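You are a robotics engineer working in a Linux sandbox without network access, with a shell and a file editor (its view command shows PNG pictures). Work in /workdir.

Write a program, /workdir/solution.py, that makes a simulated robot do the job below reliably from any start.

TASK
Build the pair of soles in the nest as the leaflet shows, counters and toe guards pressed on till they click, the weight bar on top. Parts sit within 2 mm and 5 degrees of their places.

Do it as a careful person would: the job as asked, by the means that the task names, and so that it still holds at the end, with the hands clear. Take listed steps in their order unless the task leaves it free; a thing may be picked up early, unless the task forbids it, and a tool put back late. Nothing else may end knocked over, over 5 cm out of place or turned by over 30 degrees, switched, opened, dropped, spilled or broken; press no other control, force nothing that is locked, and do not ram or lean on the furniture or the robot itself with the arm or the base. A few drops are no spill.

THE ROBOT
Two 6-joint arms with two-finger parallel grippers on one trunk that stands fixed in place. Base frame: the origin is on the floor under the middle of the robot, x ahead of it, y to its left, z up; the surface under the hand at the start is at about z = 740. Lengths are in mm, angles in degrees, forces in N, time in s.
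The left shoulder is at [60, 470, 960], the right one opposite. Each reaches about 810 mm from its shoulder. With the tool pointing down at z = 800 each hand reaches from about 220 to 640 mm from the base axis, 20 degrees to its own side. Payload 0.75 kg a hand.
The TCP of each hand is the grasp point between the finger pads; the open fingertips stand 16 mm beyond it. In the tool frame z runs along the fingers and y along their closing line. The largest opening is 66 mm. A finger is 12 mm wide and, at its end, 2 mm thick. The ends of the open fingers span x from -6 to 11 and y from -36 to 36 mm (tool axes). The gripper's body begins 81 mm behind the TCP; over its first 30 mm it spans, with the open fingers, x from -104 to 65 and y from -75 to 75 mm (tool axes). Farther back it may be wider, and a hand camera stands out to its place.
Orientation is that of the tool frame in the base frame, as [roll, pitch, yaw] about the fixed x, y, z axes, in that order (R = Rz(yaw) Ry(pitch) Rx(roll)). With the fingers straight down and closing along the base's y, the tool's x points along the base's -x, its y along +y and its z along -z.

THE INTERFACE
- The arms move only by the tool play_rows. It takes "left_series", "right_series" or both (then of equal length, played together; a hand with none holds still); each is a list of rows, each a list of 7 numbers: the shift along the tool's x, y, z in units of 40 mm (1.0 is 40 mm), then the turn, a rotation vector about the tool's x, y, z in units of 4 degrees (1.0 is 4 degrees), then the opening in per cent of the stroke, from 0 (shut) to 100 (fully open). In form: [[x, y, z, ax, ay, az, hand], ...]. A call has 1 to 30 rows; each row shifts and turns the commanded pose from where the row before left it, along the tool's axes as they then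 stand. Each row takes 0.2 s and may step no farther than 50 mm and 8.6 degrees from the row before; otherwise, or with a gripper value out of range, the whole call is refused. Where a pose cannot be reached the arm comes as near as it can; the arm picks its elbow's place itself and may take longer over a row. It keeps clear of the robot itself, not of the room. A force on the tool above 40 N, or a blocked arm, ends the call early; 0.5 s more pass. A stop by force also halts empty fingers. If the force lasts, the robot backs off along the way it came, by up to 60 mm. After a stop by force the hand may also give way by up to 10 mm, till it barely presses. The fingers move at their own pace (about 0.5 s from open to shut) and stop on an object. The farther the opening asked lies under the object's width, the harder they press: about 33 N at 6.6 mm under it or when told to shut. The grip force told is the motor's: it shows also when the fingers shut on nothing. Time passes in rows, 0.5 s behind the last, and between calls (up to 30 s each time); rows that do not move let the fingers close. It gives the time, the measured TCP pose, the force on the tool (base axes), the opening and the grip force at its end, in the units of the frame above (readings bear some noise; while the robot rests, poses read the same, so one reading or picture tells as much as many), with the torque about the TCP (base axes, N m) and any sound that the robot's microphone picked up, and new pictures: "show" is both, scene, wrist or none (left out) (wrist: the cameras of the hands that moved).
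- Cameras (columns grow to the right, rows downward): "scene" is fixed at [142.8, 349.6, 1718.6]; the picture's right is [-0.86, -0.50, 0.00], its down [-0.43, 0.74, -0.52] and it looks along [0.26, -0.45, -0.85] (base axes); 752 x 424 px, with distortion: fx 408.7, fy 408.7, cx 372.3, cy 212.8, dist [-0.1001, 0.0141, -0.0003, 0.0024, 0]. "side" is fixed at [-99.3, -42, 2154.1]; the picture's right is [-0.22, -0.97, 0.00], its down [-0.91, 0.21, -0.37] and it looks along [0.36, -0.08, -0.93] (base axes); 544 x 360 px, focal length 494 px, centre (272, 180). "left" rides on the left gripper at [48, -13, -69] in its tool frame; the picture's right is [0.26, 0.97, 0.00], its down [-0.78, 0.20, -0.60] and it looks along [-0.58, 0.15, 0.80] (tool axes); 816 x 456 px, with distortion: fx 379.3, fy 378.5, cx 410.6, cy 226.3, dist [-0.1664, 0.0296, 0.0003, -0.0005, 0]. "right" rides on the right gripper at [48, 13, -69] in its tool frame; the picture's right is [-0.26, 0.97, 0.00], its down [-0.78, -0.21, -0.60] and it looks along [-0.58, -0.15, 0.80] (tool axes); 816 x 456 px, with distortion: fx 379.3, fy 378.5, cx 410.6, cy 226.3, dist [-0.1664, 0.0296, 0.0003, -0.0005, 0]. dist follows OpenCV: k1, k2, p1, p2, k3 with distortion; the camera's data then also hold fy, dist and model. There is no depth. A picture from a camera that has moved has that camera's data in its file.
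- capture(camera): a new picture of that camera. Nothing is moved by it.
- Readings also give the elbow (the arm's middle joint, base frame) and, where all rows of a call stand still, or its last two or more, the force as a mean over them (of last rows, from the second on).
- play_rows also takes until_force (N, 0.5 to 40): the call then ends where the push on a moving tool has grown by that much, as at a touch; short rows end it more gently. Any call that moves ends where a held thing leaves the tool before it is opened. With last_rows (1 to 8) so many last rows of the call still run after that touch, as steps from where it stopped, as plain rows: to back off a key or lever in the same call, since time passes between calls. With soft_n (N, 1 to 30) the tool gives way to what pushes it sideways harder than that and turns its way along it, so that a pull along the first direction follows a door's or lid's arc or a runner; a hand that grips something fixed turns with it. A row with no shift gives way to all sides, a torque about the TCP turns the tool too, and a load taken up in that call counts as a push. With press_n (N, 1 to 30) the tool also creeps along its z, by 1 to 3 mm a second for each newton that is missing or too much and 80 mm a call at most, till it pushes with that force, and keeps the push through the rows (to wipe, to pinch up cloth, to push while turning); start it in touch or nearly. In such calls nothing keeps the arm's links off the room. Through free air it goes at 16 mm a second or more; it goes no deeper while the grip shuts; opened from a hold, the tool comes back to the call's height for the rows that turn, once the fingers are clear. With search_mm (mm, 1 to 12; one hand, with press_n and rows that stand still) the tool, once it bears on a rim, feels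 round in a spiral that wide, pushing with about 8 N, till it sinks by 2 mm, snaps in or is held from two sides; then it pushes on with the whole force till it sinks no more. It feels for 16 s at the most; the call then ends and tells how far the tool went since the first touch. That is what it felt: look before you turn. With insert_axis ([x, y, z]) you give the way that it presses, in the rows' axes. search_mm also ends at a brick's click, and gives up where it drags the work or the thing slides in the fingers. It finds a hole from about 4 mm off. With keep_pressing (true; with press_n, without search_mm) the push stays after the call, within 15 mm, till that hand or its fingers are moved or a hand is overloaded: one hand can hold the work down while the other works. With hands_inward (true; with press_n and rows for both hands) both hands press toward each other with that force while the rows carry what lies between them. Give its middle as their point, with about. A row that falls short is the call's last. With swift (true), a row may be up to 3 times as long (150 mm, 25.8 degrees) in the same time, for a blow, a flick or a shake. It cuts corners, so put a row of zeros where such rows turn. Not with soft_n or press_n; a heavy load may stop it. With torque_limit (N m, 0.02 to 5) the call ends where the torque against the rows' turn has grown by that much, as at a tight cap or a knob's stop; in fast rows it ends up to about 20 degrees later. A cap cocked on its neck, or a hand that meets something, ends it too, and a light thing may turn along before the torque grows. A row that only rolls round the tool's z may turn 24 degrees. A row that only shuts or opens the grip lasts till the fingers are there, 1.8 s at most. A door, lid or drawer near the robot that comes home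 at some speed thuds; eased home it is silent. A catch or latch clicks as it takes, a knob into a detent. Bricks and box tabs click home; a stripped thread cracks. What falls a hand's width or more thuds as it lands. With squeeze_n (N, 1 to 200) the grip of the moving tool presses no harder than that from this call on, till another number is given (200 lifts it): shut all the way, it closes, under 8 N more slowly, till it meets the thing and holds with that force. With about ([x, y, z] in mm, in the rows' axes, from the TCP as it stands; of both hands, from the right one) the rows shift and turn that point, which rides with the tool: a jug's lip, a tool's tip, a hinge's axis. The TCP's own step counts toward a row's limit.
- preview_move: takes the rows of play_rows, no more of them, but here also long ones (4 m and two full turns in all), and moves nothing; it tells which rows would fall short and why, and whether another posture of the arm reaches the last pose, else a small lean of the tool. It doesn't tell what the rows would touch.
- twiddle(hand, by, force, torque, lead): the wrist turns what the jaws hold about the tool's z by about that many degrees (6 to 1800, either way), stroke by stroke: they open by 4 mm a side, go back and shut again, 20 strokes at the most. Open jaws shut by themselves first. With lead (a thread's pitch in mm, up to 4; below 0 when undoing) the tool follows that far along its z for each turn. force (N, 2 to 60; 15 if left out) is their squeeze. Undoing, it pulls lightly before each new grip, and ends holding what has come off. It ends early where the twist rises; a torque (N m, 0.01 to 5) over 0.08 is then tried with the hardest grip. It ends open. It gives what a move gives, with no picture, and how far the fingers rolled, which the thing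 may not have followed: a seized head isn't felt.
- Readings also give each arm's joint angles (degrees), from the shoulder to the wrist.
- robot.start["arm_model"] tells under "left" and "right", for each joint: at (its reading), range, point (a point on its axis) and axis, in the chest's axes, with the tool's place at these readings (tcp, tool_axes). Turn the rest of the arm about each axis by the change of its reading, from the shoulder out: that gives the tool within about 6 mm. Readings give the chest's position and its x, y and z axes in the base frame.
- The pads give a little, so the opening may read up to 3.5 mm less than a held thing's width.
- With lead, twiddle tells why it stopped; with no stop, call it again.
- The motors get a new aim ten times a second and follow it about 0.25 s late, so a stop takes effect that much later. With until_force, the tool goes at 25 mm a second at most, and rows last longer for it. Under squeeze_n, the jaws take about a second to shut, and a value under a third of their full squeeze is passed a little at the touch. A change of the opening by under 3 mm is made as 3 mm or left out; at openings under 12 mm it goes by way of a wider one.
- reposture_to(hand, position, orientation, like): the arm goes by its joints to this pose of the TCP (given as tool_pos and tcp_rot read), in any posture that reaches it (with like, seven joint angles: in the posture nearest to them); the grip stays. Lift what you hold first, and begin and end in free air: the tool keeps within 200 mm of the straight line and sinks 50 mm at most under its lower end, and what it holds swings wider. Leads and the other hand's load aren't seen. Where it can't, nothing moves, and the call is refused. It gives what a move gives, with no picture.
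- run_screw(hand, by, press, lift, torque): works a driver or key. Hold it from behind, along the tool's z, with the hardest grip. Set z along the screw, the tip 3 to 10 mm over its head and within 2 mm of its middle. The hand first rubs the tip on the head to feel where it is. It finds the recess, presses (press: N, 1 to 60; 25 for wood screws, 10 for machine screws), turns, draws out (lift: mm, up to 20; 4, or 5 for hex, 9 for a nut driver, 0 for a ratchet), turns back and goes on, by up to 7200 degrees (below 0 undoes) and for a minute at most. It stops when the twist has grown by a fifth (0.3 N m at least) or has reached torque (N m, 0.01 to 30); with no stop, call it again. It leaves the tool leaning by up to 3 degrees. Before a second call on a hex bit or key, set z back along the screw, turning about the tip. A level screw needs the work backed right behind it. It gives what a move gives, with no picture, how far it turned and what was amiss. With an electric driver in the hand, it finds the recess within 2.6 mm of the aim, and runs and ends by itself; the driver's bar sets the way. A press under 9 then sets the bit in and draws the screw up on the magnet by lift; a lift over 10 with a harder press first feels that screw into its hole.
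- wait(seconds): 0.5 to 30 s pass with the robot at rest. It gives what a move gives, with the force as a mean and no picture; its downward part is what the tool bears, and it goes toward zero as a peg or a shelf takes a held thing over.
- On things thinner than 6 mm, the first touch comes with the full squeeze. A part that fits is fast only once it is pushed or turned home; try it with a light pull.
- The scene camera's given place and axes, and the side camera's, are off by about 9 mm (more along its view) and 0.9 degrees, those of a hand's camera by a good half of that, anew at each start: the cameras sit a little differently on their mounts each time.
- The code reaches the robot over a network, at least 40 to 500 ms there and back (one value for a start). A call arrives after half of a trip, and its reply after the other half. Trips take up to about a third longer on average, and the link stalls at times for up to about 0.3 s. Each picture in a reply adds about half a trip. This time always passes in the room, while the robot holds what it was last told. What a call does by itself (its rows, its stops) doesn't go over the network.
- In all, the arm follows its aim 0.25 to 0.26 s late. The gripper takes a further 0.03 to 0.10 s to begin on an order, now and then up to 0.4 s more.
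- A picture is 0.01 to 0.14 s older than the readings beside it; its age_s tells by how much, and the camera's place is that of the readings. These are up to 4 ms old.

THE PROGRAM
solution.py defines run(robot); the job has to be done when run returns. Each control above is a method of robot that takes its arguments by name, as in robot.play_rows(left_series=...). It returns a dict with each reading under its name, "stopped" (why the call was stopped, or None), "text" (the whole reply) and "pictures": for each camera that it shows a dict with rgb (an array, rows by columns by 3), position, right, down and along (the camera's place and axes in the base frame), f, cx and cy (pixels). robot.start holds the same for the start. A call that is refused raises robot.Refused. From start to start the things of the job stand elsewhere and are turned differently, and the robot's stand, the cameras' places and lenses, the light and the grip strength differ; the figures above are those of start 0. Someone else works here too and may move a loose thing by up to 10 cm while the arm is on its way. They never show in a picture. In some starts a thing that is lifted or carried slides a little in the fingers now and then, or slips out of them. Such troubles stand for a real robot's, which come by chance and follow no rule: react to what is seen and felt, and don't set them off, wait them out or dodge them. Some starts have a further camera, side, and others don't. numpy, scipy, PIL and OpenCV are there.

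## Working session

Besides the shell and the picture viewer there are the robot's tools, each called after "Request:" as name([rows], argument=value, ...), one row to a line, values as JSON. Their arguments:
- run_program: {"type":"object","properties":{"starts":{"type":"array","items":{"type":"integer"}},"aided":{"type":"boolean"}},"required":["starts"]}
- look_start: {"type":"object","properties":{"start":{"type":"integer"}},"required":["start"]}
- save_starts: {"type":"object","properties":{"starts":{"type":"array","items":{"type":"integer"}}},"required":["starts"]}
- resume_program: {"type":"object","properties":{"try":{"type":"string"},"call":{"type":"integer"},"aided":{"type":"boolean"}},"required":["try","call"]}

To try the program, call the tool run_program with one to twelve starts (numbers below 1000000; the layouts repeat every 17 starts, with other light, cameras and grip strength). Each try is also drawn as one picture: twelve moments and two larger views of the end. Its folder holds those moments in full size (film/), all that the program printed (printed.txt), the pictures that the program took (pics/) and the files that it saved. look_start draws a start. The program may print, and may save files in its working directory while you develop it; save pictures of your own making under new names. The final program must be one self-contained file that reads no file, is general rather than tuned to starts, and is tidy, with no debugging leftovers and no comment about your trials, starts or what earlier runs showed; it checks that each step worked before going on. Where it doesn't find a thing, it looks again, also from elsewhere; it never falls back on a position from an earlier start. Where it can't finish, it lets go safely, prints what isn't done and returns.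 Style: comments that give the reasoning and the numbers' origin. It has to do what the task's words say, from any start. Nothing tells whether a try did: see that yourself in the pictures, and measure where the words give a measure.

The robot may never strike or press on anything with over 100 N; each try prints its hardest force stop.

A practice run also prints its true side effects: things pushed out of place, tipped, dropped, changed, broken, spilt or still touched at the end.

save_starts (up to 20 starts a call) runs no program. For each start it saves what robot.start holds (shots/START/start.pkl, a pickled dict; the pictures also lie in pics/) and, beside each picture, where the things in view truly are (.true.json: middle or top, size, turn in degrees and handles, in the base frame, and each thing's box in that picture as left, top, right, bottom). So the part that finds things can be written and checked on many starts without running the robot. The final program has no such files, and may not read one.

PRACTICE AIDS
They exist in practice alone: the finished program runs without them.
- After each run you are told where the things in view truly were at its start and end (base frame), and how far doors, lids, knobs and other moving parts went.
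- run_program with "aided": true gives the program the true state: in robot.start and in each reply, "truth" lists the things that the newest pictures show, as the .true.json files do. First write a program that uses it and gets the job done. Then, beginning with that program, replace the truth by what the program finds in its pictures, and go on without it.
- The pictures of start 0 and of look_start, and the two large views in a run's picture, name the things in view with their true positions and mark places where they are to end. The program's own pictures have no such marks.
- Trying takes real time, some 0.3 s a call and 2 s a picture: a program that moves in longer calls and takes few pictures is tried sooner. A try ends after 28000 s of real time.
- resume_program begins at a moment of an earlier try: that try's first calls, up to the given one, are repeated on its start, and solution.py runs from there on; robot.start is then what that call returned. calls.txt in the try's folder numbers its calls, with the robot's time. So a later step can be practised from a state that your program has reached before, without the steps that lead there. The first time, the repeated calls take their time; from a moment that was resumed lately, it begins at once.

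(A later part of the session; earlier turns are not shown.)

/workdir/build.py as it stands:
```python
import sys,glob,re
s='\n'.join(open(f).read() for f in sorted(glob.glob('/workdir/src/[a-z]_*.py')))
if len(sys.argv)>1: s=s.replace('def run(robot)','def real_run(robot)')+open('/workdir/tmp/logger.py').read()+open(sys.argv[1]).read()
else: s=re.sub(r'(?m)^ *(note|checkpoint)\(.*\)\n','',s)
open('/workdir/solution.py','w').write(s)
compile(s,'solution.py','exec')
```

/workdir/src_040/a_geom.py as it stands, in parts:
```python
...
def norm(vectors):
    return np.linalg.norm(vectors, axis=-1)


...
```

```bash
cd /workdir && cat src/i_bench.py src/h_room.py
```

```text
# ---------------------------------------------------------------- looking and moving about

# The parts in the leaflet's order, each with the foot that it goes on.
ORDER = [(kind, foot) for kind in ('outsole', 'midsole', 'shank', 'heel cushion', 'side pad',
                                   'ball pad', 'toe guard', 'heel counter', 'insole')
         for foot in SIDES] + [('weight bar', None)]
# Places (x, y, heading, pitch) from which the left camera covers its half of the table.
SURVEY = ((260, 340, -20, -15), (260, 180, -20, -15), (260, 60, -20, -15), (290, -20, -20, 0),
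          (400, 40, -25, 5), (400, 100, 0, -15), (470, 220, -40, -15), (470, 340, -15, -15),
          (470, 380, 40, -15), (470, 460, 40, -15), (470, 500, 0, -15), (300, 500, 0, -15))
SURVEY_HEIGHT = 940.0
TRAVEL = POCKET_FLOOR + PIN_HEIGHT + 22  # what is carried stays this high, over the nest's pins
ON_TABLE = spread((20, 20, 0.15), (0.05, 0.05, 20))
ANYHOW = spread((20, 20, 8), (10, 10, 20))


class Bench:
    """The two arms and what is known of the table."""

    def __init__(self, robot):
        self.arms = {side: Arm(robot, side) for side in SIDES}
        self.map = Map({side: arm.calibration for side, arm in self.arms.items()})
        self.nest, self.leaflet = Thing('nest'), None
        self.parts = [Thing(f'{foot} {kind}' if f'{foot} {kind}' in SHAPES else kind)
                      for kind, foot in ORDER]
        self.built = {}  # (kind, foot): the part that sits there
        self.bare = np.zeros(CELLS.shape[:2], bool)  # where the table itself was seen
        self.working = None  # the arm that is not parked

    def others(self, *things):
        return [other for other in self.map.things if other not in things and not other.holder]

    def missing(self):
        return [part for part in self.parts if part not in self.map.things]

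    # ---- moving

    def clear_of_leaflet(self, arm, hand, margin=12):
        """Whether the hand at a pose, with what it holds, stays off the board."""
        points = [BODY, finger_points(arm.opening)[::7]]
        points += [apply(thing.value, thing.shape.outline) for thing in self.map.things
                   if thing.holder is arm]
        return not (self.leaflet and self.leaflet.touches(apply(hand, np.vstack(points)), margin))

    def route(self, arm, goal):
        """Corners of a way up, across and to above the goal, round the leaflet if need be."""
        start = arm.calibration.hand(arm.aim)
        if norm(goal[:2, 3] - start[:2, 3]) < 8 and norm(to_twist(inverse(start) @ goal)[3:]) < 0.2:
            return [goal]
        load = np.vstack([TIP, *(apply(thing.value, thing.shape.outline)
                                 for thing in self.map.things if thing.holder is arm)])

        def aloft(hand, inward=0, higher=0):
            rise = max(0, TRAVEL - apply(hand, load)[:, 2].min()) + higher
            return shift(*-inward * about_z(arm.bearing(hand))[:2, 0], rise) @ hand

        def ways_across():
            for inward in (0, 50, 100, 150, 200):
                yield [aloft(start, inward), aloft(goal, inward)]
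            # A hand that leans far can't keep its lean on every way; then the joints go straight.
            for higher, inward in itertools.product((20, 60, 120), (0, 80)):
                ends = [arm.solve(aloft(hand, inward, higher), 0.0) for hand in (start, goal)]
                if all(end is not None for end in ends):
                    steps = np.linspace(*ends, int(abs(ends[1] - ends[0]).max() / (5 * DEG)) + 2)
                    hands = [arm.calibration.hand(joints) for joints in steps]
                    swept = np.vstack([apply(hand, np.vstack([load, BODY])) for hand in hands])
                    if swept[:, 2].min() > TRAVEL:
                        yield hands

        for across in ways_across():
            corners = [start, aloft(start), *across, aloft(goal), goal]
            legs = [(a, b) for a, b in zip(corners, corners[1:]) if not np.allclose(a, b)]
            # The way's own ends are given, so they may lie nearer to a limit than the rest.
            poses = [pose for a, b in legs for pose in arm.between(a, b, 25)
                     if min(norm((pose - end)[:2, 3]) for end in (start, goal)) > 1]
            joints = [arm.solve(pose, 1.5 * DEG) for pose in poses]
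            if (all(q is not None for q in joints)
                    and all(abs(p - q).max() < 25 * DEG for p, q in zip(joints, joints[1:]))
                    and all(self.clear_of_leaflet(arm, pose, 8) for pose in poses)):
                return [b for _, b in legs]
        raise Setback('no free way there')

    def park(self, arm):
        """Takes the open hand out to its own side, where it is in nobody's way."""
        arm.move(*self.route(arm, hand_pose((330, 520 * SIDES[arm.side], 1000))), grip=STROKE)
        self.working = None

    def go(self, arm, goal, **options):
        """Brings an arm down on a pose, with the other one out of the way."""
        if self.working not in (None, arm):
            self.park(self.working)
        self.working = arm
        arm.land(*self.route(arm, raised(goal, 20))[:-1], goal, **options)

    def viewpoints(self, arm, point, distance):
        """Hand poses, handiest first, that show the point just over the fingertips."""
        target = arm.mount[:3, 3] * [1, 0, 1] + distance * about_y(-20 * DEG)[:, 2]
        bearing = arm.bearing(shift(*point))
        views = []
        for turn, pitch in itertools.product(range(-135, 136, 15), (-15, 0, 12, 24)):
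            hand = hand_pose(point, bearing + turn * DEG, pitch * DEG) @ shift(*-target)
            joints = arm.solve(raised(hand, 20))
            if (joints is not None and arm.solve(hand) is not None and hand[2, 3] > TRAVEL
                    and self.clear_of_leaflet(arm, hand, 20)):
                views.append((norm(joints - arm.joints) + abs(pitch) / 25, len(views), hand))
        return [hand for *_, hand in sorted(views)]

    def views(self, point, distance, count, arms=None, apart=40 * DEG):
        """Up to count (arm, pose) pairs that show a point from different sides."""
        arms = arms or sorted(self.arms.values(), key=lambda arm: norm(
            arm.linkage.shoulder[:2] - point[:2]) - 80 * (arm is self.working))
        chosen = []
        for arm in arms:
            for hand in self.viewpoints(arm, point, distance):
                if len(chosen) < count and all(
                        abs(wrap(heading_of(hand) - heading_of(h))) > apart for _, h in chosen):
                    chosen.append((arm, hand))
        return chosen

    def pictures_from(self, views):
        pictures = []
        for arm, hand in views:
            self.go(arm, hand, grip=STROKE, show=True)
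            pictures.append(Picture(arm, *arm.snapshot()))
        return pictures

    def survey_views(self, arm, turn=0):
        """The (arm, pose) pairs that cover its half of the table, turned by some degrees."""
        y = SIDES[arm.side]
        hands = [hand_pose((x, out * y, SURVEY_HEIGHT), (heading + turn) * y * DEG, pitch * DEG)
                 for x, out, heading, pitch in SURVEY]
        return [(arm, hand) for hand in hands if arm.solve(raised(hand, 20), 4 * DEG) is not None
                and self.clear_of_leaflet(arm, hand)]

    # ---- finding

    def lay(self, thing, pose):
        """Enters a thing: flat on the table or the nest, unless it may lie on something else."""
        under = at_cells(heights(self.others(thing)), footprint(thing, pose))
        if thing is self.nest:
            self.map.put(thing, flat(*pose[:2, 3], POCKET_FLOOR, yaw_of(pose)), ON_TABLE)
        elif thing.roll:
            self.map.put(thing, pose, ANYHOW)
        elif (np.mean(abs(under - PLATE) < 1) > 0.6 and under.max() < PLATE + 1
              and abs(pose[2, 3] - PLATE) < 5):
            self.map.put(thing, flat(*pose[:2, 3], PLATE, yaw_of(pose)), ON_TABLE)
        elif (thing.kind in ('shank', 'insole') or under.max() > TABLE + 1  # these two have rests
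              or abs(pose[2, 3] - TABLE) > 9 or tilt_of(pose) > 12 * DEG):
            self.map.put(thing, pose, ANYHOW)
        else:
            self.map.put(thing, flat(*pose[:2, 3], TABLE, yaw_of(pose)), ON_TABLE)

    def find(self, things, pictures, above=0.0):
        """Searches the pictures for those things that are not on the map, and enters them."""
        for picture in pictures if self.leaflet else ():
            self.leaflet.blot_out(picture, self.map.camera(picture))
        for look in ('plate', 'tan', 'white', 'teal', 'steel', 'black', 'blue', 'orange', 'red',
                     'yellow'):  # things that may hide others come first
            missing = [t for t in things if t.shape.look == look and t not in self.map.things]
            views = list(zip(pictures, self.map.cameras(pictures)))
            # Only a wall that was seen before and then lost may have fallen over.
            forms = {(t.name, roll) for t in missing
                     for roll in (0, *ROLLS * (t.kind in WALLS and t in self.map.slots))}
            groups = [(name, roll, group) for name, roll in sorted(forms)
                      for group in sightings(views, Thing(name, roll), above, self.others())]
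            groups.sort(key=lambda entry: -sum(s.worth for s in entry[2]))
            for name, roll, group in groups:
                thing = next((t for t in missing if t.name == name), None)
                if thing and sum(s.worth for s in group) > 0.45 and self.is_new(thing, group[0]):
                    thing.lie(roll)
                    self.enter(thing, group)
                    missing.remove(thing)
            if groups:
                for _ in range(5):
                    self.map.step(pictures)

    def is_new(self, thing, sighting):
        """Whether a sighting is not the leaflet, another thing's side, or a known like one."""
        picture, edges = next(iter(sighting.edges.items()))
        camera = self.map.camera(picture)
        if self.leaflet and self.leaflet.touches(
                np.linspace(sighting.pose[:3, 3], camera[:3, 3], 60), 5):
            return False
        underside = footprint(thing, sighting.pose)
        if thing.kind == 'shank' and np.mean(
                at_cells(heights(self.others()), underside) > underside[:, 2] + 4) > 0.15:
            return False
        labels = picture.draw(camera, [(other, other.pose) for other in self.map.things
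                                       if other.shape.look == thing.shape.look])
        taken = cv2.dilate(labels * (labels != FINGER), np.ones((9, 9)))
        return np.mean(at_pixels(taken, edges.pixels) > 0) < 0.45

    def enter(self, thing, group):
        """Puts a thing on the map, and hands the edges that were found over to their pictures."""
        self.lay(thing, group[0].pose)
        for sighting in group:
            # A part that looks the same when turned may have been fitted the other way round.
            turn = yaw_of(sighting.pose) - yaw_of(thing.pose)
            for picture, edges in sighting.edges.items():
                edges.points = edges.points @ about_z(turn - wrap(turn, period_of(thing.kind))).T
                picture.found[thing] = edges

    def mark_bare_table(self, picture):
        """Marks where plain grey shows; nothing unknown stands there."""
        camera = self.map.camera(picture)
        points = apply(inverse(camera), lift(CELLS.reshape(-1, 2), TABLE))
        pixels = project(points)
        grey = picture.image[..., 1] / picture.table_grey()
        plain = (norm(chroma_of(picture.image)) < 0.09) & (grey > 0.6) & (picture.fingers == 0)
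        self.bare |= (in_view(pixels) & at_pixels(plain, pixels)
                      & (norm(points) < 2 * (camera[2, 3] - TABLE))).reshape(self.bare.shape)

    def survey(self):
        """Calibrates the cameras and arms, and finds the nest, the leaflet and the parts."""
        for arm in self.arms.values():
            self.park(arm)
        pictures = []
        for turn in (0, 25, -25):
            for arm in self.arms.values():
                shots = []
                for _, hand in self.survey_views(arm, turn):
                    self.go(arm, hand, grip=STROKE, show=True)
                    shots.append(arm.snapshot())
                images = [rgb for rgb, _, _ in shots]
                arm.balance = white_balance(images)
                arm.mount = find_mount(arm.side, arm.opening, images)
                pictures += [Picture(arm, *shot) for shot in shots]
            self.find([self.nest], pictures)
            if self.nest in self.map.things:
                break
        else:
            raise Setback('the nest is nowhere to be seen')
        self.leaflet = Leaflet(pictures, self.map.cameras(pictures), self.nest.pose)
        # More views of the nest, from several sides, tell the joints' errors apart.
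        for arm in sorted(self.arms.values(), key=lambda arm: arm is not self.working):
            for view in self.views(self.nest.pose[:3, 3], 270, 3, [arm]):
                pictures += self.pictures_from([view])
                for reach in (36, 24, 16, 10, 6):
                    self.map.match(pictures[-1], reach)
                    self.map.step(pictures)
        self.map.fit(pictures, (5, 3))
        self.find(self.parts, pictures)
        self.map.fit(pictures, (6, 3))
        self.leaflet = Leaflet(pictures, self.map.cameras(pictures), self.nest.pose)
        self.map.commit()
        for picture in pictures:
            self.mark_bare_table(picture)

    def absorb(self, pictures, reach=12, wanted=()):
        """Refines the map with new pictures, and searches them for the wanted things.

        A thing that a picture doesn't bear out may have been nudged; if that doesn't explain it,
        it is left out of that picture.
        """
        for thing in self.map.things:
            self.map.loosen(thing, spread((0.05, 0.05, 0.01), (0, 0, 0.03)))
        doubted = set()
        while True:
            self.map.fit(pictures, (reach, reach * 2 // 3, 5, 3))
            amiss = [(picture, thing) for picture in pictures for thing in self.map.things
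                     if thing not in picture.ignored
                     and 0 <= self.borne_out([picture], thing) < 0.35]
            if not amiss:
                break
            self.map.revert(pictures)
            for picture, thing in amiss:
                if thing in doubted or thing is self.nest:
                    picture.ignored.add(thing)
            for thing in {thing for _, thing in amiss} - doubted - {self.nest}:
                self.map.loosen(thing, spread((1.5, 1.5, 0), (0, 0, 1)))
                doubted.add(thing)
        for above in (0, 22):  # on the table, or as high as the soles in the nest
            if any(thing not in self.map.things for thing in wanted):
                self.find(wanted, pictures, above)
                self.map.fit(pictures, (5, 3))
        self.map.commit()
        for picture in pictures:
            self.mark_bare_table(picture)

    def borne_out(self, pictures, thing):
        """The share of a thing's edges that the pictures confirm; -1 if too little of it shows."""
        hits, expected = self.map.support(pictures, thing)
        if expected < 12:
            return -1
        return 0 if all(thing in picture.ignored for picture in pictures) else hits / expected

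    def hunt(self, thing, near=None):
        """Looks for a thing where it was last, on the large things, and all over the table."""
        self.map.forget(thing)
        places = [] if near is None else [(near, 200, 3), (near, 320, 4)]
        places += [(base.pose[:3, 3], 230, 2) for base in self.others()
                   if base.shape.radius > 90 and thing.kind == 'shank']
        rounds = [lambda at=at, rest=rest: self.views(np.r_[at[:2], TABLE + 10], *rest)
                  for at, *rest in places]
        rounds += [lambda arm=arm, turn=turn: self.survey_views(arm, turn)
                   for turn in (20, -20) for arm in self.arms.values()]
        for views in rounds:
            pictures = self.pictures_from(views())
            if pictures:
                self.absorb(pictures, wanted=self.missing())
            note('  hunt', thing.name, len(pictures), thing in self.map.things and thing.pose[:3, 3], thing.roll, picture=pictures[0] if pictures else None)
            if thing in self.map.things:
                return

# ---------------------------------------------------------------- free space

CELL = 2.0
CELLS = np.mgrid[100:900:CELL, -800:800:CELL].transpose(1, 2, 0)


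def at_cells(grid, points):
    index = np.rint((points[..., :2] - CELLS[0, 0]) / CELL).astype(int)
    index = np.clip(index, 0, np.subtract(grid.shape, 1))
    return grid[index[..., 0], index[..., 1]]


def heights(things):
    """The height of these things over each cell of the table."""
    grid = np.full(CELLS.shape[:2], TABLE, 'f4')
    cuts = []
    for thing in things:
        for z, contours, _ in [(0, [thing.shape.outline[:, :2]], False), *thing.shape.slices]:
            contours = [apply(thing.pose, lift(c, z)) for c in contours]
            cuts.append((contours[0][:, 2].mean(), contours))
    for z, contours in sorted(cuts, key=lambda cut: cut[0]):
        polygons = [np.rint((c[:, 1::-1] - CELLS[0, 0, ::-1]) / CELL * 8).astype('i4')
                    for c in contours]
        cv2.fillPoly(grid, polygons, float(z), shift=3)
    return grid


def grown(grid, margin):
    size = 2 * round(margin / CELL) + 1
    return cv2.dilate(grid, cv2.getStructuringElement(cv2.MORPH_ELLIPSE, (size, size)))


def finger_points(opening):
    corners = finger_corners(opening, [0, 3, 6, 10, 15, 20, 27, 35, 45, 60, 80])
    corners[..., 0] -= 2.3 * (corners[..., 0] < 0)  # the pads reach past the visible far edge
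    return np.vstack([(corners + share * (np.roll(corners, 1, 1) - corners)).reshape(-1, 3)
                      for share in (0, 0.33, 0.67)])


def footprint(thing, pose):
    """Points all over the underside of a thing at a pose."""
    outline = thing.shape.outline
    shares = [1] if thing.kind in WALLS and not thing.roll else np.linspace(0.05, 1, 8)
    return apply(pose, np.vstack([outline * share for share in shares]))


def gap(points, others):
    """The distance of each point from the nearest other one, seen from above."""
    return cKDTree(others[:, :2]).query(points[:, :2])[0]


class Leaflet:
    """The board behind the nest: A3 in a frame, leaning back by 31 degrees from its lower edge."""

    HALF, HEIGHT, LEAN = 215.0, 262.0, 0.6

    def __init__(self, pictures, cameras, nest_pose):
        # Its paper is warmer in colour than the table; the edges are where that contrast is best.
        warmth = [np.clip(chroma_of(picture.image) @ [1, -1], 0, 0.2) for picture in pictures]

        def contrast(pose, points, inward):
            total = 0
            for picture, camera, image in zip(pictures, cameras, warmth):
                pair = project(apply(inverse(camera) @ pose, [points + inward, points - inward]))
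                seen = (in_view(pair) & (at_pixels(picture.fingers, pair) == 0)).all(0)
                total += [1, -1] @ at_pixels(image, pair) @ seen
            return total

        foot = np.linspace((0, -150, 0), (0, 150, 0), 30)
        ahead = nest_pose @ shift(z=TABLE - POCKET_FLOOR)
        self.pose = max((ahead @ flat(x, 0, 0, yaw * DEG) for x in range(180, 380, 3)
                         for yaw in range(-12, 13, 2)), key=lambda p: contrast(p, foot, [6, 0, 0]))
        side = np.outer(np.linspace(5, 150, 20), [self.LEAN, 0, 1])
        out = np.repeat([(0, 1, 0), (0, -1, 0)], 20, 0)
        sides = np.vstack([side, side]) + self.HALF * out
        self.pose = max((self.pose @ shift(y=y) for y in range(-120, 121, 3)),
                        key=lambda p: contrast(p, sides, -5 * out))

    def blot_out(self, picture, camera):
        """Keeps the search off the printed parts, which begin 20 mm up the board."""
        corners = [(self.LEAN * z, self.HALF * y, z) for y, z in (
            (1, 20), (-1, 20), (-1, self.HEIGHT), (1, self.HEIGHT), (1, 20))]
        border = np.vstack([np.linspace(a, b, 20) for a, b in zip(corners, corners[1:])])
        border = apply(inverse(camera) @ self.pose, border)
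        if border[:, 2].max() > 50:
            cv2.fillPoly(picture.blind, [project(border[border[:, 2] > 50]).astype('i4')], 255)

    def touches(self, points, margin):
        x, y, z = apply(inverse(self.pose), points).T
        return bool(((abs(y) < self.HALF + margin) & (z < self.HEIGHT + margin)
                     & (x > self.LEAN * z - margin) & (x < self.LEAN * self.HEIGHT + 40)).any())
```

```bash
cd /workdir && cat tmp/mc2.py; echo ------; cat tmp/mc3.py; echo ------; cat tmp/mc1.py; echo -----; cat tmp/ck.py; echo ----; cat tmp/x3.py | head -80
```

```text
exec(open('/workdir/tmp/ck.py').read())
def note(*a,**k): pass
C=[c for k in (0,1) for c in pickle.load(open('tmp/mc1_%d.pkl'%k,'rb'))]
print(len(C),sum(c[-1]==np.inf for c in C))
C=[c for c in C if c[-1]==np.inf]+[(15,'runs/039_start49/ck/0239_701.6.pkl',('side pad','left'),flat(678,147,740),np.inf)]
def tops(t):
    a,b=t.shape.outline[:,:2].max(0)
    pts=[(0,0)]+[(s*(a-b),0) for s in (-1,1) if a>b+2]+[(0,s*(b-a)*u) for s in (-1,1) for u in (.4,.8) if b>a+2]
    return [Grasp(np.r_[p,t.shape.height],h*DEG,pi*DEG,t.shape.height+.1,0,0,0) for p in pts for h in range(0,360,10) for pi in PITCHES]
def fine(t):
    a,b=t.shape.outline[:,:2].max(0);z=HOLD[t.kind][0];out=[]
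    pts=[(0,0)]+[(s*(a-b),0) for s in (-1,1) if a>b+2]+[(0,s*(b-a)*u) for s in (-1,1) for u in (.4,.8) if b>a+2]
    base=np.pi/2*(b>a+2);m=2*min(a,b)
    for p in pts:
        for h in (range(0,180,10) if abs(a-b)<2 else range(-40,41,10) if t.kind!='weight bar' else (0,)):
            for lee in (11,6):
                out+=[Grasp(np.r_[p,z],base+h*DEG+fl,pi*DEG,t.shape.height,m,0,lee+abs(h)/3*(abs(a-b)>2)) for fl in (0,np.pi) for pi in PITCHES]
    return out
for lay,f,k,p,_ in C[int(sys.argv[1])::2]:
    J=load(f);t=J.choose(*k)
    r=[]
    for w in (fine,tops):
        P=Planner(J,t,w(t));c,arm,g,_=P.best(p,[p],exact=False);r+=[w.__name__,round(c,1)]
    print(lay,k,p[:2,3].round(),*r,flush=True)
------
exec(open('/workdir/tmp/ck.py').read())
def note(*a,**k): pass
C=[c for k in (0,1) for c in pickle.load(open('tmp/mc1_%d.pkl'%k,'rb'))]
C=[c for c in C if c[-1]==np.inf]+[(15,'runs/039_start49/ck/0239_701.6.pkl',('side pad','left'),flat(678,147,740),np.inf)]
BODY=np.vstack([np.mgrid[-32:34:3j,-75:75:7j,-111:-78:2j].reshape(3,-1).T,np.mgrid[-108:-56:3j,-30:30:3j,-138:-84:3j].reshape(3,-1).T,np.mgrid[-45:45:3j, -45:45:3j, -200:-140:3j].reshape(3, -1).T,[(x, y, z) for x, z in ((65, -56), (32, -81)) for y in (-35, 0, 35)]])
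def fine(t,off=False):
    a,b=t.shape.outline[:,:2].max(0);z=HOLD[t.kind][0];out=[]
    pts=[(0,0)]+[(s*(a-b),0) for s in (-1,1) if a>b+2]+[(0,s*(b-a)*u) for s in (-1,1) for u in (.4,.8) if b>a+2]
    base=np.pi/2*(b>a+2);m=2*min(a,b)
    for p in pts:
        for h in (range(0,180,10) if abs(a-b)<2 else range(-40,41,10) if t.kind!='weight bar' else (0,)):
            for lee in (11,6):
                lee+=abs(h)/3*(abs(a-b)>2)
                for s in ((-1,0,1) if off else (0,)):
                    d=s*(66-m-lee)/2
                    out+=[Grasp(np.r_[p,z]+d*about_z(base+h*DEG)[:,1],base+h*DEG+fl,pi*DEG,t.shape.height,m,0,66 if s else lee) for fl in (0,np.pi) for pi in PITCHES]
    return out
def offset(t): return fine(t,True)
for lay,f,k,p,_ in C[int(sys.argv[1])::2]:
    J=load(f);t=J.choose(*k)
    r=[]
    for w in (grasps,fine,offset):
        P=Planner(J,t,w(t));c,arm,g,_=P.best(p,[p],exact=False);r+=[w.__name__,round(c,1)]
    print(lay,k,p[:2,3].round(),*r,flush=True)
------
exec(open('/workdir/tmp/ck.py').read())
def note(*a,**k): pass
def cases():
    seen={}
    for d in sorted(glob.glob('runs/03[1-9]_start*'),reverse=True):
        st=int(d.split('start')[1].split('_')[0])
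        if st%17 in seen or not os.path.exists(d+'/out.txt') or 'END None' not in open(d+'/out.txt').read() or len(glob.glob(d+'/ck/*'))<38: continue
        seen[st%17]=d
    return seen
if __name__=='__main__':
    part=int(sys.argv[1]);out=[]
    for lay,d in sorted(cases().items()):
        if lay%2!=part: continue
        done=set();rng=np.random.default_rng(lay)
        for f in sorted(glob.glob(d+'/ck/*.pkl')):
            J=load(f);k=next((k for k in ORDER if k not in J.built),None)
            if k is None or k in done: continue
            done.add(k)
            try: t=J.choose(*k)
            except Exception as e: continue
            P=Planner(J,t);p0=t.pose;occ=grown(P.heights,4)>TABLE
            for n in range(10):
                for _ in range(50):
                    a,r=rng.uniform(0,2*np.pi),rng.uniform(40,100)
                    p=flat(p0[0,3]+r*np.cos(a),p0[1,3]+r*np.sin(a),TABLE,yaw_of(p0)+rng.uniform(-.3,.3))
                    fp=footprint(t,p)
                    if not at_cells(occ,fp).any() and not J.leaflet.touches(fp+[0,0,5],8) and fp[:,0].min()>205 and fp[:,0].max()<790: break
                else: continue
                c=P.best(p,[p],exact=False)[0]
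                out.append((lay,f,k,p,c))
                if c==np.inf: print(lay,k,p[:2,3],round(yaw_of(p)/DEG),'far',min(norm(a.linkage.shoulder[:2]-p[:2,3]) for a in J.arms.values()).round(),'leaf',apply(inverse(J.leaflet.pose),p[:3,3])[:2],flush=True)
    pickle.dump(out,open('tmp/mc1_%d.pkl'%part,'wb'))
-----
exec(open('/workdir/tmp/dev.py').read());_ov=overlay;exec(open('/workdir/tmp/logger.py').read())
def load(f): return upgrade(_U(open(f,'rb')).load())
def pic_of(run,B,n,side=None):
    S,L=pickle.load(open(run+'/log.pkl','rb'));fs=[f for f in sorted(glob.glob(run+'/pics/*.png'),key=lambda f:(int(os.path.basename(f).split('_')[0]),f)) if '/000_' not in f]
    ks=[(m,c) for m,(_,_,r) in enumerate(L,1) for c in sorted(r.get('pictures') or {})];fs=fs[len(fs)-len(ks):]
    (m,side),f=next(x for x in zip(ks,fs) if x[0][0]==n);a=B.arms[side]
    r=next(r for _,_,r in L[n-1::-1] if side+'_width' in r);a.read(dict(r,pictures={}))
    return Picture(a,cv2.imread(f)[...,::-1],a.joints,a.opening)
----
def main(robot):
    job=G['job']=restore(robot)
    if job is None:
        job=G['job']=Job(robot);job.survey()
        for t in job.parts: note(t.name,t.pose[:3,3] if t in job.map.things else 'MISSING')
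    try: trouble=job.build()
    except (Setback,robot.Refused) as e: trouble=str(e)
    job.withdraw(robot.Refused);note('END',trouble,job.undone())
    w=[round(norm(job.drift(f)[1][:,:2]).max(),1) for f in SIDES if job.sole(f)]
    for f in SIDES:
        if job.sole(f): note('FINAL',f,*job.drift(f)[1][:,:2].round(1))
    print('END',trouble,job.undone(),'sim %.0f'%robot.t,*w,file=sys.__stdout__)
```

```bash
cd /workdir && cat src/f_arm.py
```

```text
# ---------------------------------------------------------------- an arm

STROKE = 66.0
DOWN = np.diag([-1.0, 1, -1])
TIP = np.array([2.5, 0, 16])  # middle of the fingers' ends, in the tool's frame
# The gripper's body from the data sheet, and the camera that stands out of it.
BODY = np.vstack([np.mgrid[-104:65:7j, -75:75:7j, -111:-81:2j].reshape(3, -1).T,
                  np.mgrid[-45:45:3j, -45:45:3j, -200:-140:3j].reshape(3, -1).T,
                  [(x, y, z) for x, z in ((65, -56), (32, -81)) for y in (-35, 0, 35)]])
# The corners of the gripper that the robot keeps off its own body, as preview_move shows.
HULL = np.array([(-104, 0, -81), (34, 0, -56), (34, 0, -81), (0, 75, -81), (0, -75, -81)]
                + [(x, sign * y, z) for x in (-10, 12) for sign in (-1, 1)
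                   for y, z in ((36, 16), (40, -22), (48, -56))])


class Setback(Exception):
    """A step did not work out; the part is looked for and tried anew."""


def hand_pose(at, heading=0.0, pitch=0.0):
    """The hand with its fingers down, closing along a level line, and leaning about that line.

    At heading 0 the camera looks ahead, and a positive pitch points the fingers ahead too.
    """
    return frame(about_z(heading) @ DOWN @ about_y(-pitch), at)


def heading_of(hand):
    return np.arctan2(-hand[0, 1], hand[1, 1])


def raised(pose, height):
    return shift(z=height) @ pose


class Arm:
    """Moves one arm through poses of the map, and takes its pictures.

    Friction holds each joint still within a band round what it is sent. So a moving joint is sent
    ahead by half that band, and back into its middle at the end, lest it creep on. What is
    still left after a descent, mostly the sag, is kept as the joints' bias.
    """

    # Measured per joint: the swing that frees it from sticking, how its stops then scatter,
    # and its spring in N mm per radian.
    SWING = np.array([0.65, 0, 1.0, 1.3, 1.3, 2.0]) * DEG
    SCATTER = np.array([0.09, 0, 0.17, 0.15, 0.18, 0.22]) * DEG
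    SPRING = np.array([150, 245, 390, 63, 155, 10]) * 1000.0
    RISE = np.array([0, 0.8, 0, 0, 0, 0]) * DEG  # on the way up the shoulder needs that much more

    def __init__(self, robot, side):
        self.robot, self.side, self.linkage = robot, side, Linkage(robot.start, side)
        self.calibration = Calibration(self.linkage)
        self.mount, self.balance = nominal_mount(side), np.ones(3, 'f4')
        self.grip = STROKE  # the opening last asked for
        self.bias, self.usual_bias, self.wind = np.zeros((3, 6))
        self.snapped = False
        self.barred = []  # joints at which the arm fell short
        self.read(robot.start)
        self.aim = self.sent = self.joints
        self.command = self.reading

    def read(self, reply):
        self.reading, self.reply = read_pose(reply, self.side), reply
        self.joints = self.linkage.solve(self.reading)
        self.opening, self.squeeze = reply[self.side + '_width'], reply[self.side + '_grasp_force']
        self.force = np.array(reply[self.side + '_force'])
        self.push = self.force[2]
        self.snapped |= 'heard: snap' in reply.get('text', '')

    def trust_reading(self, moved=True):
        """Takes the place where the free hand has come to rest as the one it was aimed at."""
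        if self.push > 14:  # in free air, friction shows as up to 7 N
            raise Setback('the hand bears on something')
        if abs(self.sent - self.joints - self.wind).max() > 3 * DEG:
            # More than sag and friction can do: the robot commands another pose than reckoned.
            self.sent = self.joints + self.usual_bias
            self.command = self.linkage.pose(self.sent)
        self.aim, self.bias = self.joints, self.sent - self.joints
        self.usual_bias += 0.4 * moved * (self.bias - self.usual_bias)  # evens out the scatter

    @property
    def hand(self):
        return self.calibration.hand(self.joints)

    def bearing(self, hand):
        return np.arctan2(*(hand[:3, 3] - self.linkage.shoulder)[1::-1])

    def solve(self, hand, spare=8 * DEG):
        """The joints for a pose, or None unless each has some range to spare.

        A nearly straight elbow is avoided too, since the arm can't correct outward from there.
        """
        joints = self.calibration.joints(hand)
        if (joints is None or joints[2] - self.linkage.crank < min(5 * spare, 20 * DEG)
                or (joints < self.linkage.low + spare).any()
                or (joints > self.linkage.high - spare).any()):
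            return None
        barred = spare > 2 * DEG and any(abs(joints - bad).max() < 8 * DEG for bad in self.barred)
        return None if barred or self.room(joints) < spare / DEG else joints

    def room(self, joints):
        """How many mm the gripper stays off the robot's own body.

        The base stands behind x = 200 and below z = 832, a tapering pedestal under the shoulder.
        """
        hull = apply(self.linkage.pose(joints), HULL)
        return min((hull[:, ::2] - (200, 832)).max(1).min(),
                   (norm(hull[:, :2] - self.linkage.shoulder[:2])
                    - np.interp(hull[:, 2], (850, 1000), (130, 75))).min())

    def slopes(self, joints, points):
        """How points of the hand move with each joint: (joint, point, xyz) in mm per radian."""
        here = apply(self.calibration.hand(joints), points)
        return np.array([apply(self.calibration.hand(joints + step), points) - here
                         for step in np.eye(6) / 1e4]) * 1e4

    def winding(self, force):
        """How far the joints must be sent past their place for the fingertips to bear a force."""
        return -self.slopes(self.joints, TIP[None])[:, 0] @ force / self.SPRING

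    def bear(self, load):
        """Winds the joints' springs up for a load of this many newtons in the hand."""
        change = self.winding((0, 0, -load)) - self.wind
        self.bias, self.usual_bias, self.wind = change + [self.bias, self.usual_bias, self.wind]

    def leverage(self, hand):
        """How far from the shoulder the hand and its load weigh: midway from wrist to TCP."""
        return norm((apply(hand, (0, 0, -self.linkage.hand / 2)) - self.linkage.shoulder)[:2])

    def between(self, start, end, pace):
        """Poses along a straight line, at most pace mm and 7.5 degrees apart.

        The hand turns the way round that the wrist's range allows, and a held part stays level.
        """
        first, final = (self.bearing(pose) + wrap(heading_of(pose) - self.bearing(pose))
                        for pose in (start, end))
        lean = about_z(-first) @ start[:3, :3]
        change = to_twist(frame(lean.T @ about_z(-final) @ end[:3, :3]))[3:]
        way = end[:3, 3] - start[:3, 3]
        count = int(max(norm(way) / pace, np.hypot(final - first, norm(change)) / (7.5 * DEG))) + 1
        return [frame(about_z(first + t * (final - first)) @ lean @ rotation(t * change),
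                      start[:3, 3] + t * way) for t in np.arange(1, count + 1) / count]

    def line(self, hands, pace=36):
        """Poses from the present aim through these ones."""
        corners = [self.calibration.hand(self.aim), *hands]
        return [pose for a, b in zip(corners, corners[1:]) for pose in self.between(a, b, pace)]

    def band(self, joints):
        """Half the band of each joint, as measured; the shoulder's grows with the leverage."""
        wrist = self.linkage.elbow_and_wrist(joints)[1] - self.linkage.shoulder
        shoulder = np.interp(norm(wrist[:2]), (250, 600), (0.45, 1.0))
        return np.array([0.14, shoulder, 0.27, 0.19, 0.3, 0.28]) * DEG

    def send(self, targets, grip=None, show=False, **options):
        """Sends the joints through these targets, a row or more each."""
        steps = []
        for self.sent in targets:
            goal = self.linkage.pose(self.sent)
            whole = to_twist(inverse(self.command) @ goal)
            # A row may go 50 mm and 8.6 degrees, and counts in units of 40 mm and 4 degrees.
            count = int(max(norm(whole[:3]) / 49, norm(whole[3:]) / (8.5 * DEG))) + 1
            for left in range(count, 0, -1):
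                step = to_twist(inverse(self.command) @ goal) / left
                self.command = self.command @ from_twist(step)
                steps.append(step / spread(40, 4) * (abs(step) > 1e-9))
        before, self.grip = self.grip, self.grip if grip is None else grip
        # Down among things, opening fingers could wedge; so on a longer way they wait for 3 rows.
        grips = [before if k < 3 < len(steps) else self.grip for k in range(len(steps))]
        rows = np.c_[steps, np.clip(np.divide(grips, STROKE), 0, 1) * 100].tolist()
        for first in range(0, len(rows), 30):
            pictured = {'show': 'wrist'} if show and first + 30 >= len(rows) else {}
            self.read(self.robot.play_rows(**{self.side + '_series': rows[first:first + 30]},
                                           **pictured, **options))
            short = 'out of reach' in self.reply['text']
            if short or self.reply['stopped']:
                self.barred += [self.joints] * short
                self.aim = self.sent = self.joints  # the robot now commands the measured pose
                self.command = self.reading
                raise Setback(self.reply['stopped'] or 'the arm fell short')

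    def drive(self, aims, **options):
        """Takes the joints through these angles, and leaves them at rest."""
        ways = np.clip(np.diff([self.aim, *aims], axis=0) / (0.1 * DEG), -1, 1)
        targets = [aim + self.bias + (self.band(aim) + self.RISE * (way < 0)) * way
                   for aim, way in zip(aims, ways)]
        self.send([*targets, targets[-1], aims[-1] + self.bias], **options)
        self.aim = aims[-1]

    def play(self, hands, **options):
        aims = [self.solve(hand, 0.0) for hand in hands]
        if any(aim is None for aim in aims):
            raise Setback('a pose is out of reach')
        self.drive(aims, **options)

    def set_grip(self, opening, **options):
        self.send([self.sent], opening, **options)

    def move(self, *hands, **options):
        """Moves through free air."""
        self.play(self.line(hands), **options)

    def land(self, *hands, drop=20, **options):
        """Moves through free air, and comes down on the last pose from drop mm above it."""
        self.bias = self.usual_bias.copy()
        self.play(self.line([*hands[:-1], raised(hands[-1], drop)])
                  + [raised(hands[-1], drop * share) for share in (0.8, 0.45, 0.15, 0)], **options)
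        self.trust_reading()

    def lower(self, goal, **options):
        """Comes straight down from a landing, 4 mm a row."""
        self.play(self.line([goal], 4), **options)

    def dip(self, level):
        """Lowers the TCP to a level by the shoulder alone, which adds no sideways scatter.

        Gives whether it got there. 4 mm sent and not gone are a push of some 5 N.
        """
        slope = self.slopes(self.joints, np.zeros((1, 3)))[1, 0, 2]
        left = self.hand[2, 3] - level + 4
        while left > 0.1 and self.hand[2, 3] > level + 0.6:
            step = min(max(0.85 * (self.hand[2, 3] - level), 1.2), left)
            self.drive([self.aim - np.eye(6)[1] * step / slope])
            left -= step
            note('   dip', self.hand[2, 3] - level, self.push)
        return self.hand[2, 3] <= level + 0.6

    def true_up(self, goal, points, height, tolerance, dip=0.0):
        """Brings points of the hand over where the goal has them, height mm up, give or take 2.

        A landing scatters by a mm or two, and a joint that is sent a small step either sticks or
        jumps. So a joint is swung back and forth instead, anew until it stops well, and the
        others are left alone, since each one that moves adds its scatter. The aim allows for
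        the slant of a dip by that many mm that is to follow. Gives whether the hand had to move.
        """
        wanted = apply(raised(goal, height), points)
        for attempt in range(20):
            error, slopes = wanted - apply(self.hand, points), self.slopes(self.joints, points)
            slant = (dip > 0) * slopes[1] * [1, 1, 0] / -slopes[1, :, 2].mean()  # per mm of dip
            low, uneven = error[:, 2].max(), np.ptp(error[:, 2])
            error = (error - slant * (dip - low)) * [1, 1, 0]
            miss = norm(error).max()
            note('   servo', error.mean(0)[:2], miss, -low, uneven)
            if abs(low) > 2 or uneven > 4 or miss > 4 + norm(points - points.mean(0)).max() / 50:
                self.land(raised(goal, height), drop=12)
            elif miss < tolerance + 0.03 * attempt:
                return attempt > 0
            else:
                change = self.fewest_joints(slopes, error + [0, 0, low])
                swung = change != 0
                target = np.where(swung, self.joints + change + self.usual_bias, self.sent)
                edge = target + swung * self.band(self.joints)
                self.send([edge - self.SWING * swung, edge, edge, target])
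                self.trust_reading(swung)
        raise Setback('the hand does not settle')

    def fewest_joints(self, slopes, error):
        """The change of those few joints that leave the least error, their own scatter included."""
        weights = [1, 1, 0.25]  # height matters less
        slopes, error = (slopes * weights).reshape(6, -1).T, error * weights
        options = []
        for count in (1, 2, 3):
            for chosen in map(list, itertools.combinations((0, 2, 3, 4, 5), count)):
                # A hand that tilts by a degree counts like an error of 0.3 mm.
                rows = np.vstack([slopes[:, chosen], np.eye(count) * 17 * len(error) ** 0.5])
                wanted = np.r_[error.ravel(), np.zeros(count)]
                change = np.zeros(6)
                change[chosen] = np.linalg.lstsq(rows, wanted, rcond=None)[0]
                options.append((((rows @ change[chosen] - wanted) ** 2).sum()
                                + ((slopes * self.SCATTER)[:, chosen] ** 2).sum() / 2, change))
        return min(options, key=lambda option: option[0])[1]

    def press(self, pivot, axis):
        """Bears down ever harder, then also tips about an axis, till a snap; and eases off."""
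        tipped = shift(*pivot) @ frame(rotation(axis * DEG)) @ shift(*-pivot) @ self.hand
        start, turn, down = self.aim + self.bias, self.calibration.joints(tipped) - self.joints, 10
        for degrees in (0, 0, 1.5, 3, 4.5, 6, 7):
            down += 4 * (norm(self.force) < 27 and down < 30)  # the robot stops at 40 N
            self.send([start + degrees * turn + self.winding((0, 0, down))] * 2)
            note('   press', degrees, down, self.force, self.hand[:3, 3], to_twist(inverse(tipped) @ self.hand)[3:] / DEG, self.snapped)
            if self.snapped:
                break
        self.aim = self.joints
        self.send([(self.sent + self.aim + self.bias) / 2, self.aim + self.bias])

    def snapshot(self):
        """The newest picture with the readings that go with it."""
        pictures = self.reply.get('pictures') or {}
        if self.side not in pictures:
            pictures = self.robot.capture(camera=self.side)['pictures']
        return pictures[self.side]['rgb'], self.joints, self.opening
```

```bash
cd /workdir && python build.py tmp/x3.py && grep -v '^BODY=' tmp/mc3.py > tmp/mc4.py && (time python tmp/mc4.py 0 > tmp/mc4_0.txt & python tmp/mc4.py 1 > tmp/mc4_1.txt; wait); cat tmp/mc4_0.txt tmp/mc4_1.txt; python build.py
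```

```text
0 ('weight bar', None) [ 598. -163.] grasps inf fine inf offset 16.7
4 ('outsole', 'right') [ 343. -248.] grasps inf fine 0.0 offset 0.0
4 ('weight bar', None) [560.  -8.] grasps inf fine inf offset 22.2
6 ('weight bar', None) [537.  38.] grasps inf fine 17.8 offset 13.8
8 ('side pad', 'left') [699. 228.] grasps inf fine 36.1 offset 19.8
10 ('shank', 'left') [686. 107.] grasps inf fine inf offset 40.5
10 ('shank', 'left') [692. 127.] grasps inf fine 36.5 offset 22.9
10 ('shank', 'left') [675.  89.] grasps inf fine inf offset inf
12 ('shank', 'left') [703. 289.] grasps inf fine inf offset inf
12 ('weight bar', None) [583.  31.] grasps inf fine 18.2 offset 13.8
12 ('weight bar', None) [610.  43.] grasps inf fine 33.4 offset 22.8
12 ('weight bar', None) [571. -30.] grasps inf fine 19.9 offset 18.9
16 ('shank', 'right') [ 720. -268.] grasps inf fine 17.8 offset 15.7
16 ('weight bar', None) [574. -11.] grasps inf fine 26.5 offset 20.3
16 ('weight bar', None) [568.  30.] grasps inf fine 21.4 offset 17.7
5 ('ball pad', 'left') [732. 160.] grasps inf fine inf offset inf
7 ('side pad', 'left') [216. 508.] grasps inf fine inf offset 11.0
7 ('weight bar', None) [617. -34.] grasps inf fine inf offset inf
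7 ('weight bar', None) [608. -29.] grasps inf fine inf offset 32.0
9 ('heel cushion', 'left') [744. 168.] grasps inf fine inf offset inf
11 ('heel cushion', 'left') [739. 189.] grasps inf fine inf offset inf
11 ('ball pad', 'right') [ 712. -304.] grasps inf fine inf offset inf
11 ('ball pad', 'right') [ 707. -321.] grasps inf fine 16.3 offset 13.4
15 ('side pad', 'left') [678. 147.] grasps inf fine 39.5 offset 39.5
2 ('heel cushion', 'right') [ 632. -346.] grasps inf fine inf offset 1.5
4 ('side pad', 'right') [ 481. -268.] grasps inf fine inf offset 0.0
6 ('side pad', 'left') [655. 233.] grasps inf fine 18.7 offset 18.7
8 ('heel cushion', 'right') [ 705. -309.] grasps inf fine inf offset inf
8 ('side pad', 'left') [673. 195.] grasps inf fine inf offset 23.3
10 ('shank', 'left') [686.  86.] grasps inf fine inf offset inf
10 ('shank', 'left') [716. 108.] grasps inf fine inf offset inf
10 ('ball pad', 'left') [586. 177.] grasps inf fine 17.1 offset 2.0
12 ('weight bar', None) [587. -12.] grasps inf fine 21.9 offset 17.6
12 ('weight bar', None) [590.  21.] grasps inf fine 21.9 offset 16.8
12 ('weight bar', None) [545. -15.] grasps inf fine 15.5 offset 15.5
14 ('weight bar', None) [ 450. -104.] grasps inf fine 6.7 offset 5.4
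16 ('weight bar', None) [566.  44.] grasps inf fine 28.9 offset 18.7
16 ('weight bar', None) [571. 114.] grasps inf fine 28.5 offset 18.3
1 ('ball pad', 'right') [ 696. -382.] grasps inf fine inf offset inf
5 ('ball pad', 'left') [712. 150.] grasps inf fine 40.3 offset 24.0
7 ('weight bar', None) [579. -64.] grasps inf fine 22.9 offset 16.2
7 ('weight bar', None) [586.   7.] grasps inf fine 51.3 offset 25.9
7 ('weight bar', None) [570. -86.] grasps inf fine 31.1 offset 19.6
9 ('heel cushion', 'left') [757. 196.] grasps inf fine inf offset inf
11 ('ball pad', 'right') [ 725. -330.] grasps inf fine 18.9 offset 18.9
11 ('ball pad', 'right') [ 721. -318.] grasps inf fine inf offset inf
13 ('weight bar', None) [544. -59.] grasps inf fine 20.6 offset 14.4
real	0m34.439s
user	0m33.450s
sys	0m0.148s
```

```bash
cd /workdir && ls runs | tail -30 | tr '\n' ' '; ls runs/040_start64; for d in runs/039_start*; do echo "== $d"; grep -E ' drift|FINAL' $d/out.txt | python3 -c "
import sys,re
import numpy as np
for l in sys.stdin:
    v=[np.array([float(x) for x in m.split()]) for m in re.findall(r'\[([^\]]*)\]',l)]
    print(l.split('[')[0].strip()[:40], '| max %.2f'%max(np.linalg.norm(x) for x in v), 'arg',int(np.argmax([np.linalg.norm(x) for x in v])))
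" | awk '{printf "%s; ", $0} END {print ""}' | sed 's/ drift//g'; done
```

```text
036_start46 036_start48 037_start48 038_start36 039_start49 039_start50 039_start51 039_start52 039_start53 039_start54 039_start55 039_start56 039_start57 039_start58 039_start59 039_start60 040_start61 040_start62 040_start63 040_start64 040_start65 040_start66 040_start67 040_start68 040_start69 040_start70 040_start71 040_start72 041_start49 042_start49 calls.txt
film
film.png
pics
printed.txt
solution.py
== runs/039_start49
473  1286  left 1.52 | max 2.08 arg 3; 485  1322  left 0.79 | max 1.06 arg 4; 518  1394  right 1.85 | max 2.57 arg 3; 528  1419  right 0.81 | max 1.00 arg 4; 547  1471 FINAL left | max 1.35 arg 4; 547  1471 FINAL right | max 1.04 arg 3; 
== runs/039_start50
533  1154  left 0.83 | max 1.10 arg 3; 563  1214  right 1.17 | max 1.58 arg 4; 574  1237  right 0.99 | max 1.33 arg 4; 611  1314 FINAL left | max 1.75 arg 3; 611  1314 FINAL right | max 1.97 arg 4; 
== runs/039_start51
494  1096  left 1.28 | max 1.63 arg 3; 504  1118  left 1.16 | max 1.52 arg 5; 515  1141  left 1.03 | max 1.39 arg 5; 545  1192  right 1.45 | max 1.84 arg 4; 555  1216  right 0.82 | max 1.00 arg 4; 574  1257 FINAL left | max 1.33 arg 5; 574  1257 FINAL right | max 1.06 arg 4; 
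== runs/039_start52
309   860 FINAL left | max 0.73 arg 1; 309   860 FINAL right | max 0.81 arg 1; 
== runs/039_start53
505  1138  left 0.64 | max 0.86 arg 3; 534  1192  right 1.21 | max 1.63 arg 4; 546  1217  right 0.97 | max 1.22 arg 8; 570  1268 FINAL left | max 1.06 arg 3; 570  1268 FINAL right | max 1.43 arg 7; 
== runs/039_start54
484  1160  left 1.42 | max 1.98 arg 3; 493  1180  left 1.15 | max 1.42 arg 3; 502  1201  left 0.8 | max 1.08 arg 3; 533  1259  right 1.23 | max 1.58 arg 4; 542  1279  right 0.72 | max 0.91 arg 7; 566  1337 FINAL left | max 1.22 arg 0; 566  1337 FINAL right | max 0.92 arg 0; 
== runs/039_start55
475  1043  left 1.78 | max 2.44 arg 3; 484  1063  left 0.99 | max 1.30 arg 3; 512  1117  right 1.2 | max 1.63 arg 4; 525  1152  right 0.55 | max 0.78 arg 4; 547  1204 FINAL left | max 1.58 arg 3; 547  1204 FINAL right | max 0.76 arg 4; 
== runs/039_start56
496  1220  left 1.1 | max 1.49 arg 3; 506  1244  left 0.98 | max 1.41 arg 7; 542  1314  right 1.69 | max 2.12 arg 3; 551  1339  right 1.17 | max 1.60 arg 3; 561  1364  right 0.74 | max 1.02 arg 7; 581  1413 FINAL left | max 1.30 arg 7; 581  1413 FINAL right | max 0.71 arg 5; 
== runs/039_start57
451  1117  left 0.89 | max 1.22 arg 6; 477  1172  right 1.33 | max 1.82 arg 3; 486  1195  right 0.71 | max 0.94 arg 4; 512  1258 FINAL left | max 1.10 arg 6; 512  1258 FINAL right | max 0.86 arg 4; 
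== runs/039_start58
599  1282  left 1.57 | max 2.12 arg 5; 611  1310  left 0.9 | max 1.30 arg 5; 638  1365  right 1.52 | max 2.06 arg 5; 648  1387  right 0.64 | max 0.78 arg 0; 669  1439 FINAL left | max 1.39 arg 5; 669  1439 FINAL right | max 0.85 arg 3; 
== runs/039_start59
484  1157  left 1.08 | max 1.50 arg 3; 494  1180  left 0.66 | max 0.92 arg 4; 548  1274  right 1.87 | max 2.41 arg 4; 558  1296  right 1.54 | max 2.08 arg 4; 567  1318  right 0.8 | max 1.03 arg 3; 595  1380 FINAL left | max 0.98 arg 1; 595  1380 FINAL right | max 1.46 arg 3; 
== runs/039_start60
569  1256  left 1.25 | max 1.48 arg 4; 579  1277  left 0.87 | max 1.10 arg 3; 608  1333  right 1.44 | max 2.01 arg 3; 621  1362  right 0.75 | max 0.91 arg 3; 642  1406 FINAL left | max 1.30 arg 3; 642  1406 FINAL right | max 1.20 arg 3; 
```

```bash
cd /workdir && for s in 50 51 52 53 54 55; do echo "== $s"; awk '/weight bar None \[/{f=1} f' runs/039_start$s/out.txt | grep -E 'dip|down|let go|after|FINAL' | cut -c1-170; done
```

```text
== 50
 580  1255    dip -2.07 0.3
 598  1288    dip 5.04 -2.2
 599  1290    dip 2.4 -1.1
 600  1291    dip 0.17 -2.1
 601  1293   down [1.14 5.38] -0.9 [-0.26  0.    2.32 -1.35  0.65 -0.41]
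 602  1295    dip 1.78 -2.4
 603  1296    dip 1.37 -1.4
 604  1297    dip 1.41 1.0
 605  1298    dip 1.3 3.3
 606  1300    dip 1.31 1.4
 606  1300   let go [1.64 4.58] [-0.42 -0.66  0.99 -1.57  0.83 -0.5 ]
 610  1310   after (226, 233) [0.52 0.38] [-0.1  -0.12 -0.79 -0.47  0.74 -0.18] [369.07  44.78 769.23]
 611  1314 FINAL left [ 0.3 -0.2] [0.5 0.2] [0.7 1.1] [0.4 1.7] [0.9 0.1] [ 0.2 -0.2] [ 0.2 -1. ] [-0.2  1.1] [0.3 0.9]
 611  1314 FINAL right [-0.5  0.4] [-0.6  0.6] [-0.8  0. ] [-0.8  0.5] [-1.   1.7] [-1.2  1.3] [-0.6  0.5] [-0.7  0. ] [-1.6  0.3]
== 51
 566  1239    dip 1.67 -3.3
 567  1240    dip 0.57 -2.3
 568  1242   down [0.77 1.43] -2.6 [ 0.33  0.13  0.81  0.27  0.1  -0.19]
 569  1244    dip 0.43 -3.0
 569  1244   let go [0.58 0.59] [ 0.02 -0.34  0.41  0.08  0.1  -0.19]
 573  1254   after (235, 249) [ 0.62 -0.04] [ 0.21 -0.46 -0.32 -0.03 -1.1   0.09] [ 372.15 -205.28  769.66]
 574  1257 FINAL left [ 1.2 -0.5] [ 0.6 -0.3] [ 0.7 -0.1] [-0.5  0.3] [-0.1 -1.1] [-0.3 -1.3] [ 0.7 -0.3] [0.7 0.2] [-0.3 -1. ]
 574  1257 FINAL right [-0.5  0.1] [0.  0.6] [-0. -0.] [0.4 0.6] [0.7 0.8] [-0.  1.] [-0.4  0.3] [-0.4 -0. ] [0.1 1. ]
== 52
== 53
 560  1247    dip 3.04 -3.4
 561  1248    dip -0.44 -3.5
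 562  1250   down [1.07 2.25] -2.5 [-0.16  0.38  1.14  0.49 -0.25  0.37]
 563  1252    dip 0.98 -0.6
 564  1253    dip 0.88 -0.3
 565  1254    dip -0.72 0.1
 565  1254   let go [0.99 0.35] [-0.25  0.46 -0.76  0.49 -0.25  0.27]
 569  1264   after (239, 252) [ 0.45 -0.12] [-0.38 -0.02 -0.45 -0.11  0.47 -0.03] [ 367.04 -103.57  769.71]
 570  1268 FINAL left [-0.2 -0.7] [-0.5 -0.4] [-0.1 -0.1] [-0.8 -0.7] [-0.4  0.4] [-0.2  0.2] [-0.1 -0.2] [-0.5 -0.5] [-0.6  0.2]
 570  1268 FINAL right [ 0.1 -0.4] [-0.1 -0.2] [-0.2 -1.1] [-0.3 -0.8] [0.4 0.7] [-0.  -0.1] [-0.2  0.5] [-0.3 -1.4] [-0.6 -1.1]
== 54
 557  1314    dip 3.74 -3.4
 558  1315    dip 1.64 -2.2
 559  1316    dip -0.05 -1.5
 560  1318   down [1.26 1.77] -4.4 [ 0.49 -0.74  0.83  0.42  0.17  0.23]
 561  1320    dip 0.14 -3.4
 561  1320   let go [0.96 1.31] [-0.1  -0.81  0.12  0.52  0.37  0.16]
 565  1330   after (235, 248) [ 0.43 -0.04] [ 0.01 -0.12 -0.59  0.24 -0.12 -0.18] [ 319.44 -106.16  769.41]
 566  1337 FINAL left [ 0.7 -1. ] [ 1.  -0.5] [ 0.  -0.3] [-0.2  0.6] [-0.   0.2] [0.2 0.1] [ 0.6 -0.5] [ 0.1 -0.7] [ 0.8 -0.3]
 566  1337 FINAL right [ 0.9 -0.2] [ 0.2 -0.3] [ 0.2 -0.8] [-0.  -0.3] [-0.3  0.5] [-0.2 -0.1] [0.2 0.2] [-0.  -0.8] [-0.5 -0.5]
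== 55
 539  1185    dip 1.14 -3.8
 540  1186    dip 0.58 -2.8
 541  1188   down [0.26 1.59] -4.0 [ 0.24 -0.06  1.23 -0.15 -0.2   0.01]
 542  1190    dip -0.33 -2.1
 542  1190   let go [0.35 0.17] [-0.01 -0.23 -0.15 -0.15 -0.02 -0.11]
 546  1200   after (223, 231) [ 0.45 -0.34] [ 0.01  0.2  -0.6  -0.09 -0.36 -0.17] [317.74  -3.95 769.53]
 547  1204 FINAL left [-0.3 -0.4] [-0.4 -0.9] [-0.4 -0.5] [ 0.5 -1.5] [-0.2  0.8] [-0.1  0.2] [-0.3  0.4] [-0.9 -0.3] [-0.7 -0.4]
 547  1204 FINAL right [-0.  -0.4] [ 0.1 -0.1] [-0.1 -0.6] [ 0.  -0.3] [0.7 0.3] [ 0.1 -0.3] [0.1 0. ] [-0.  -0.2] [0.5 0.2]
```

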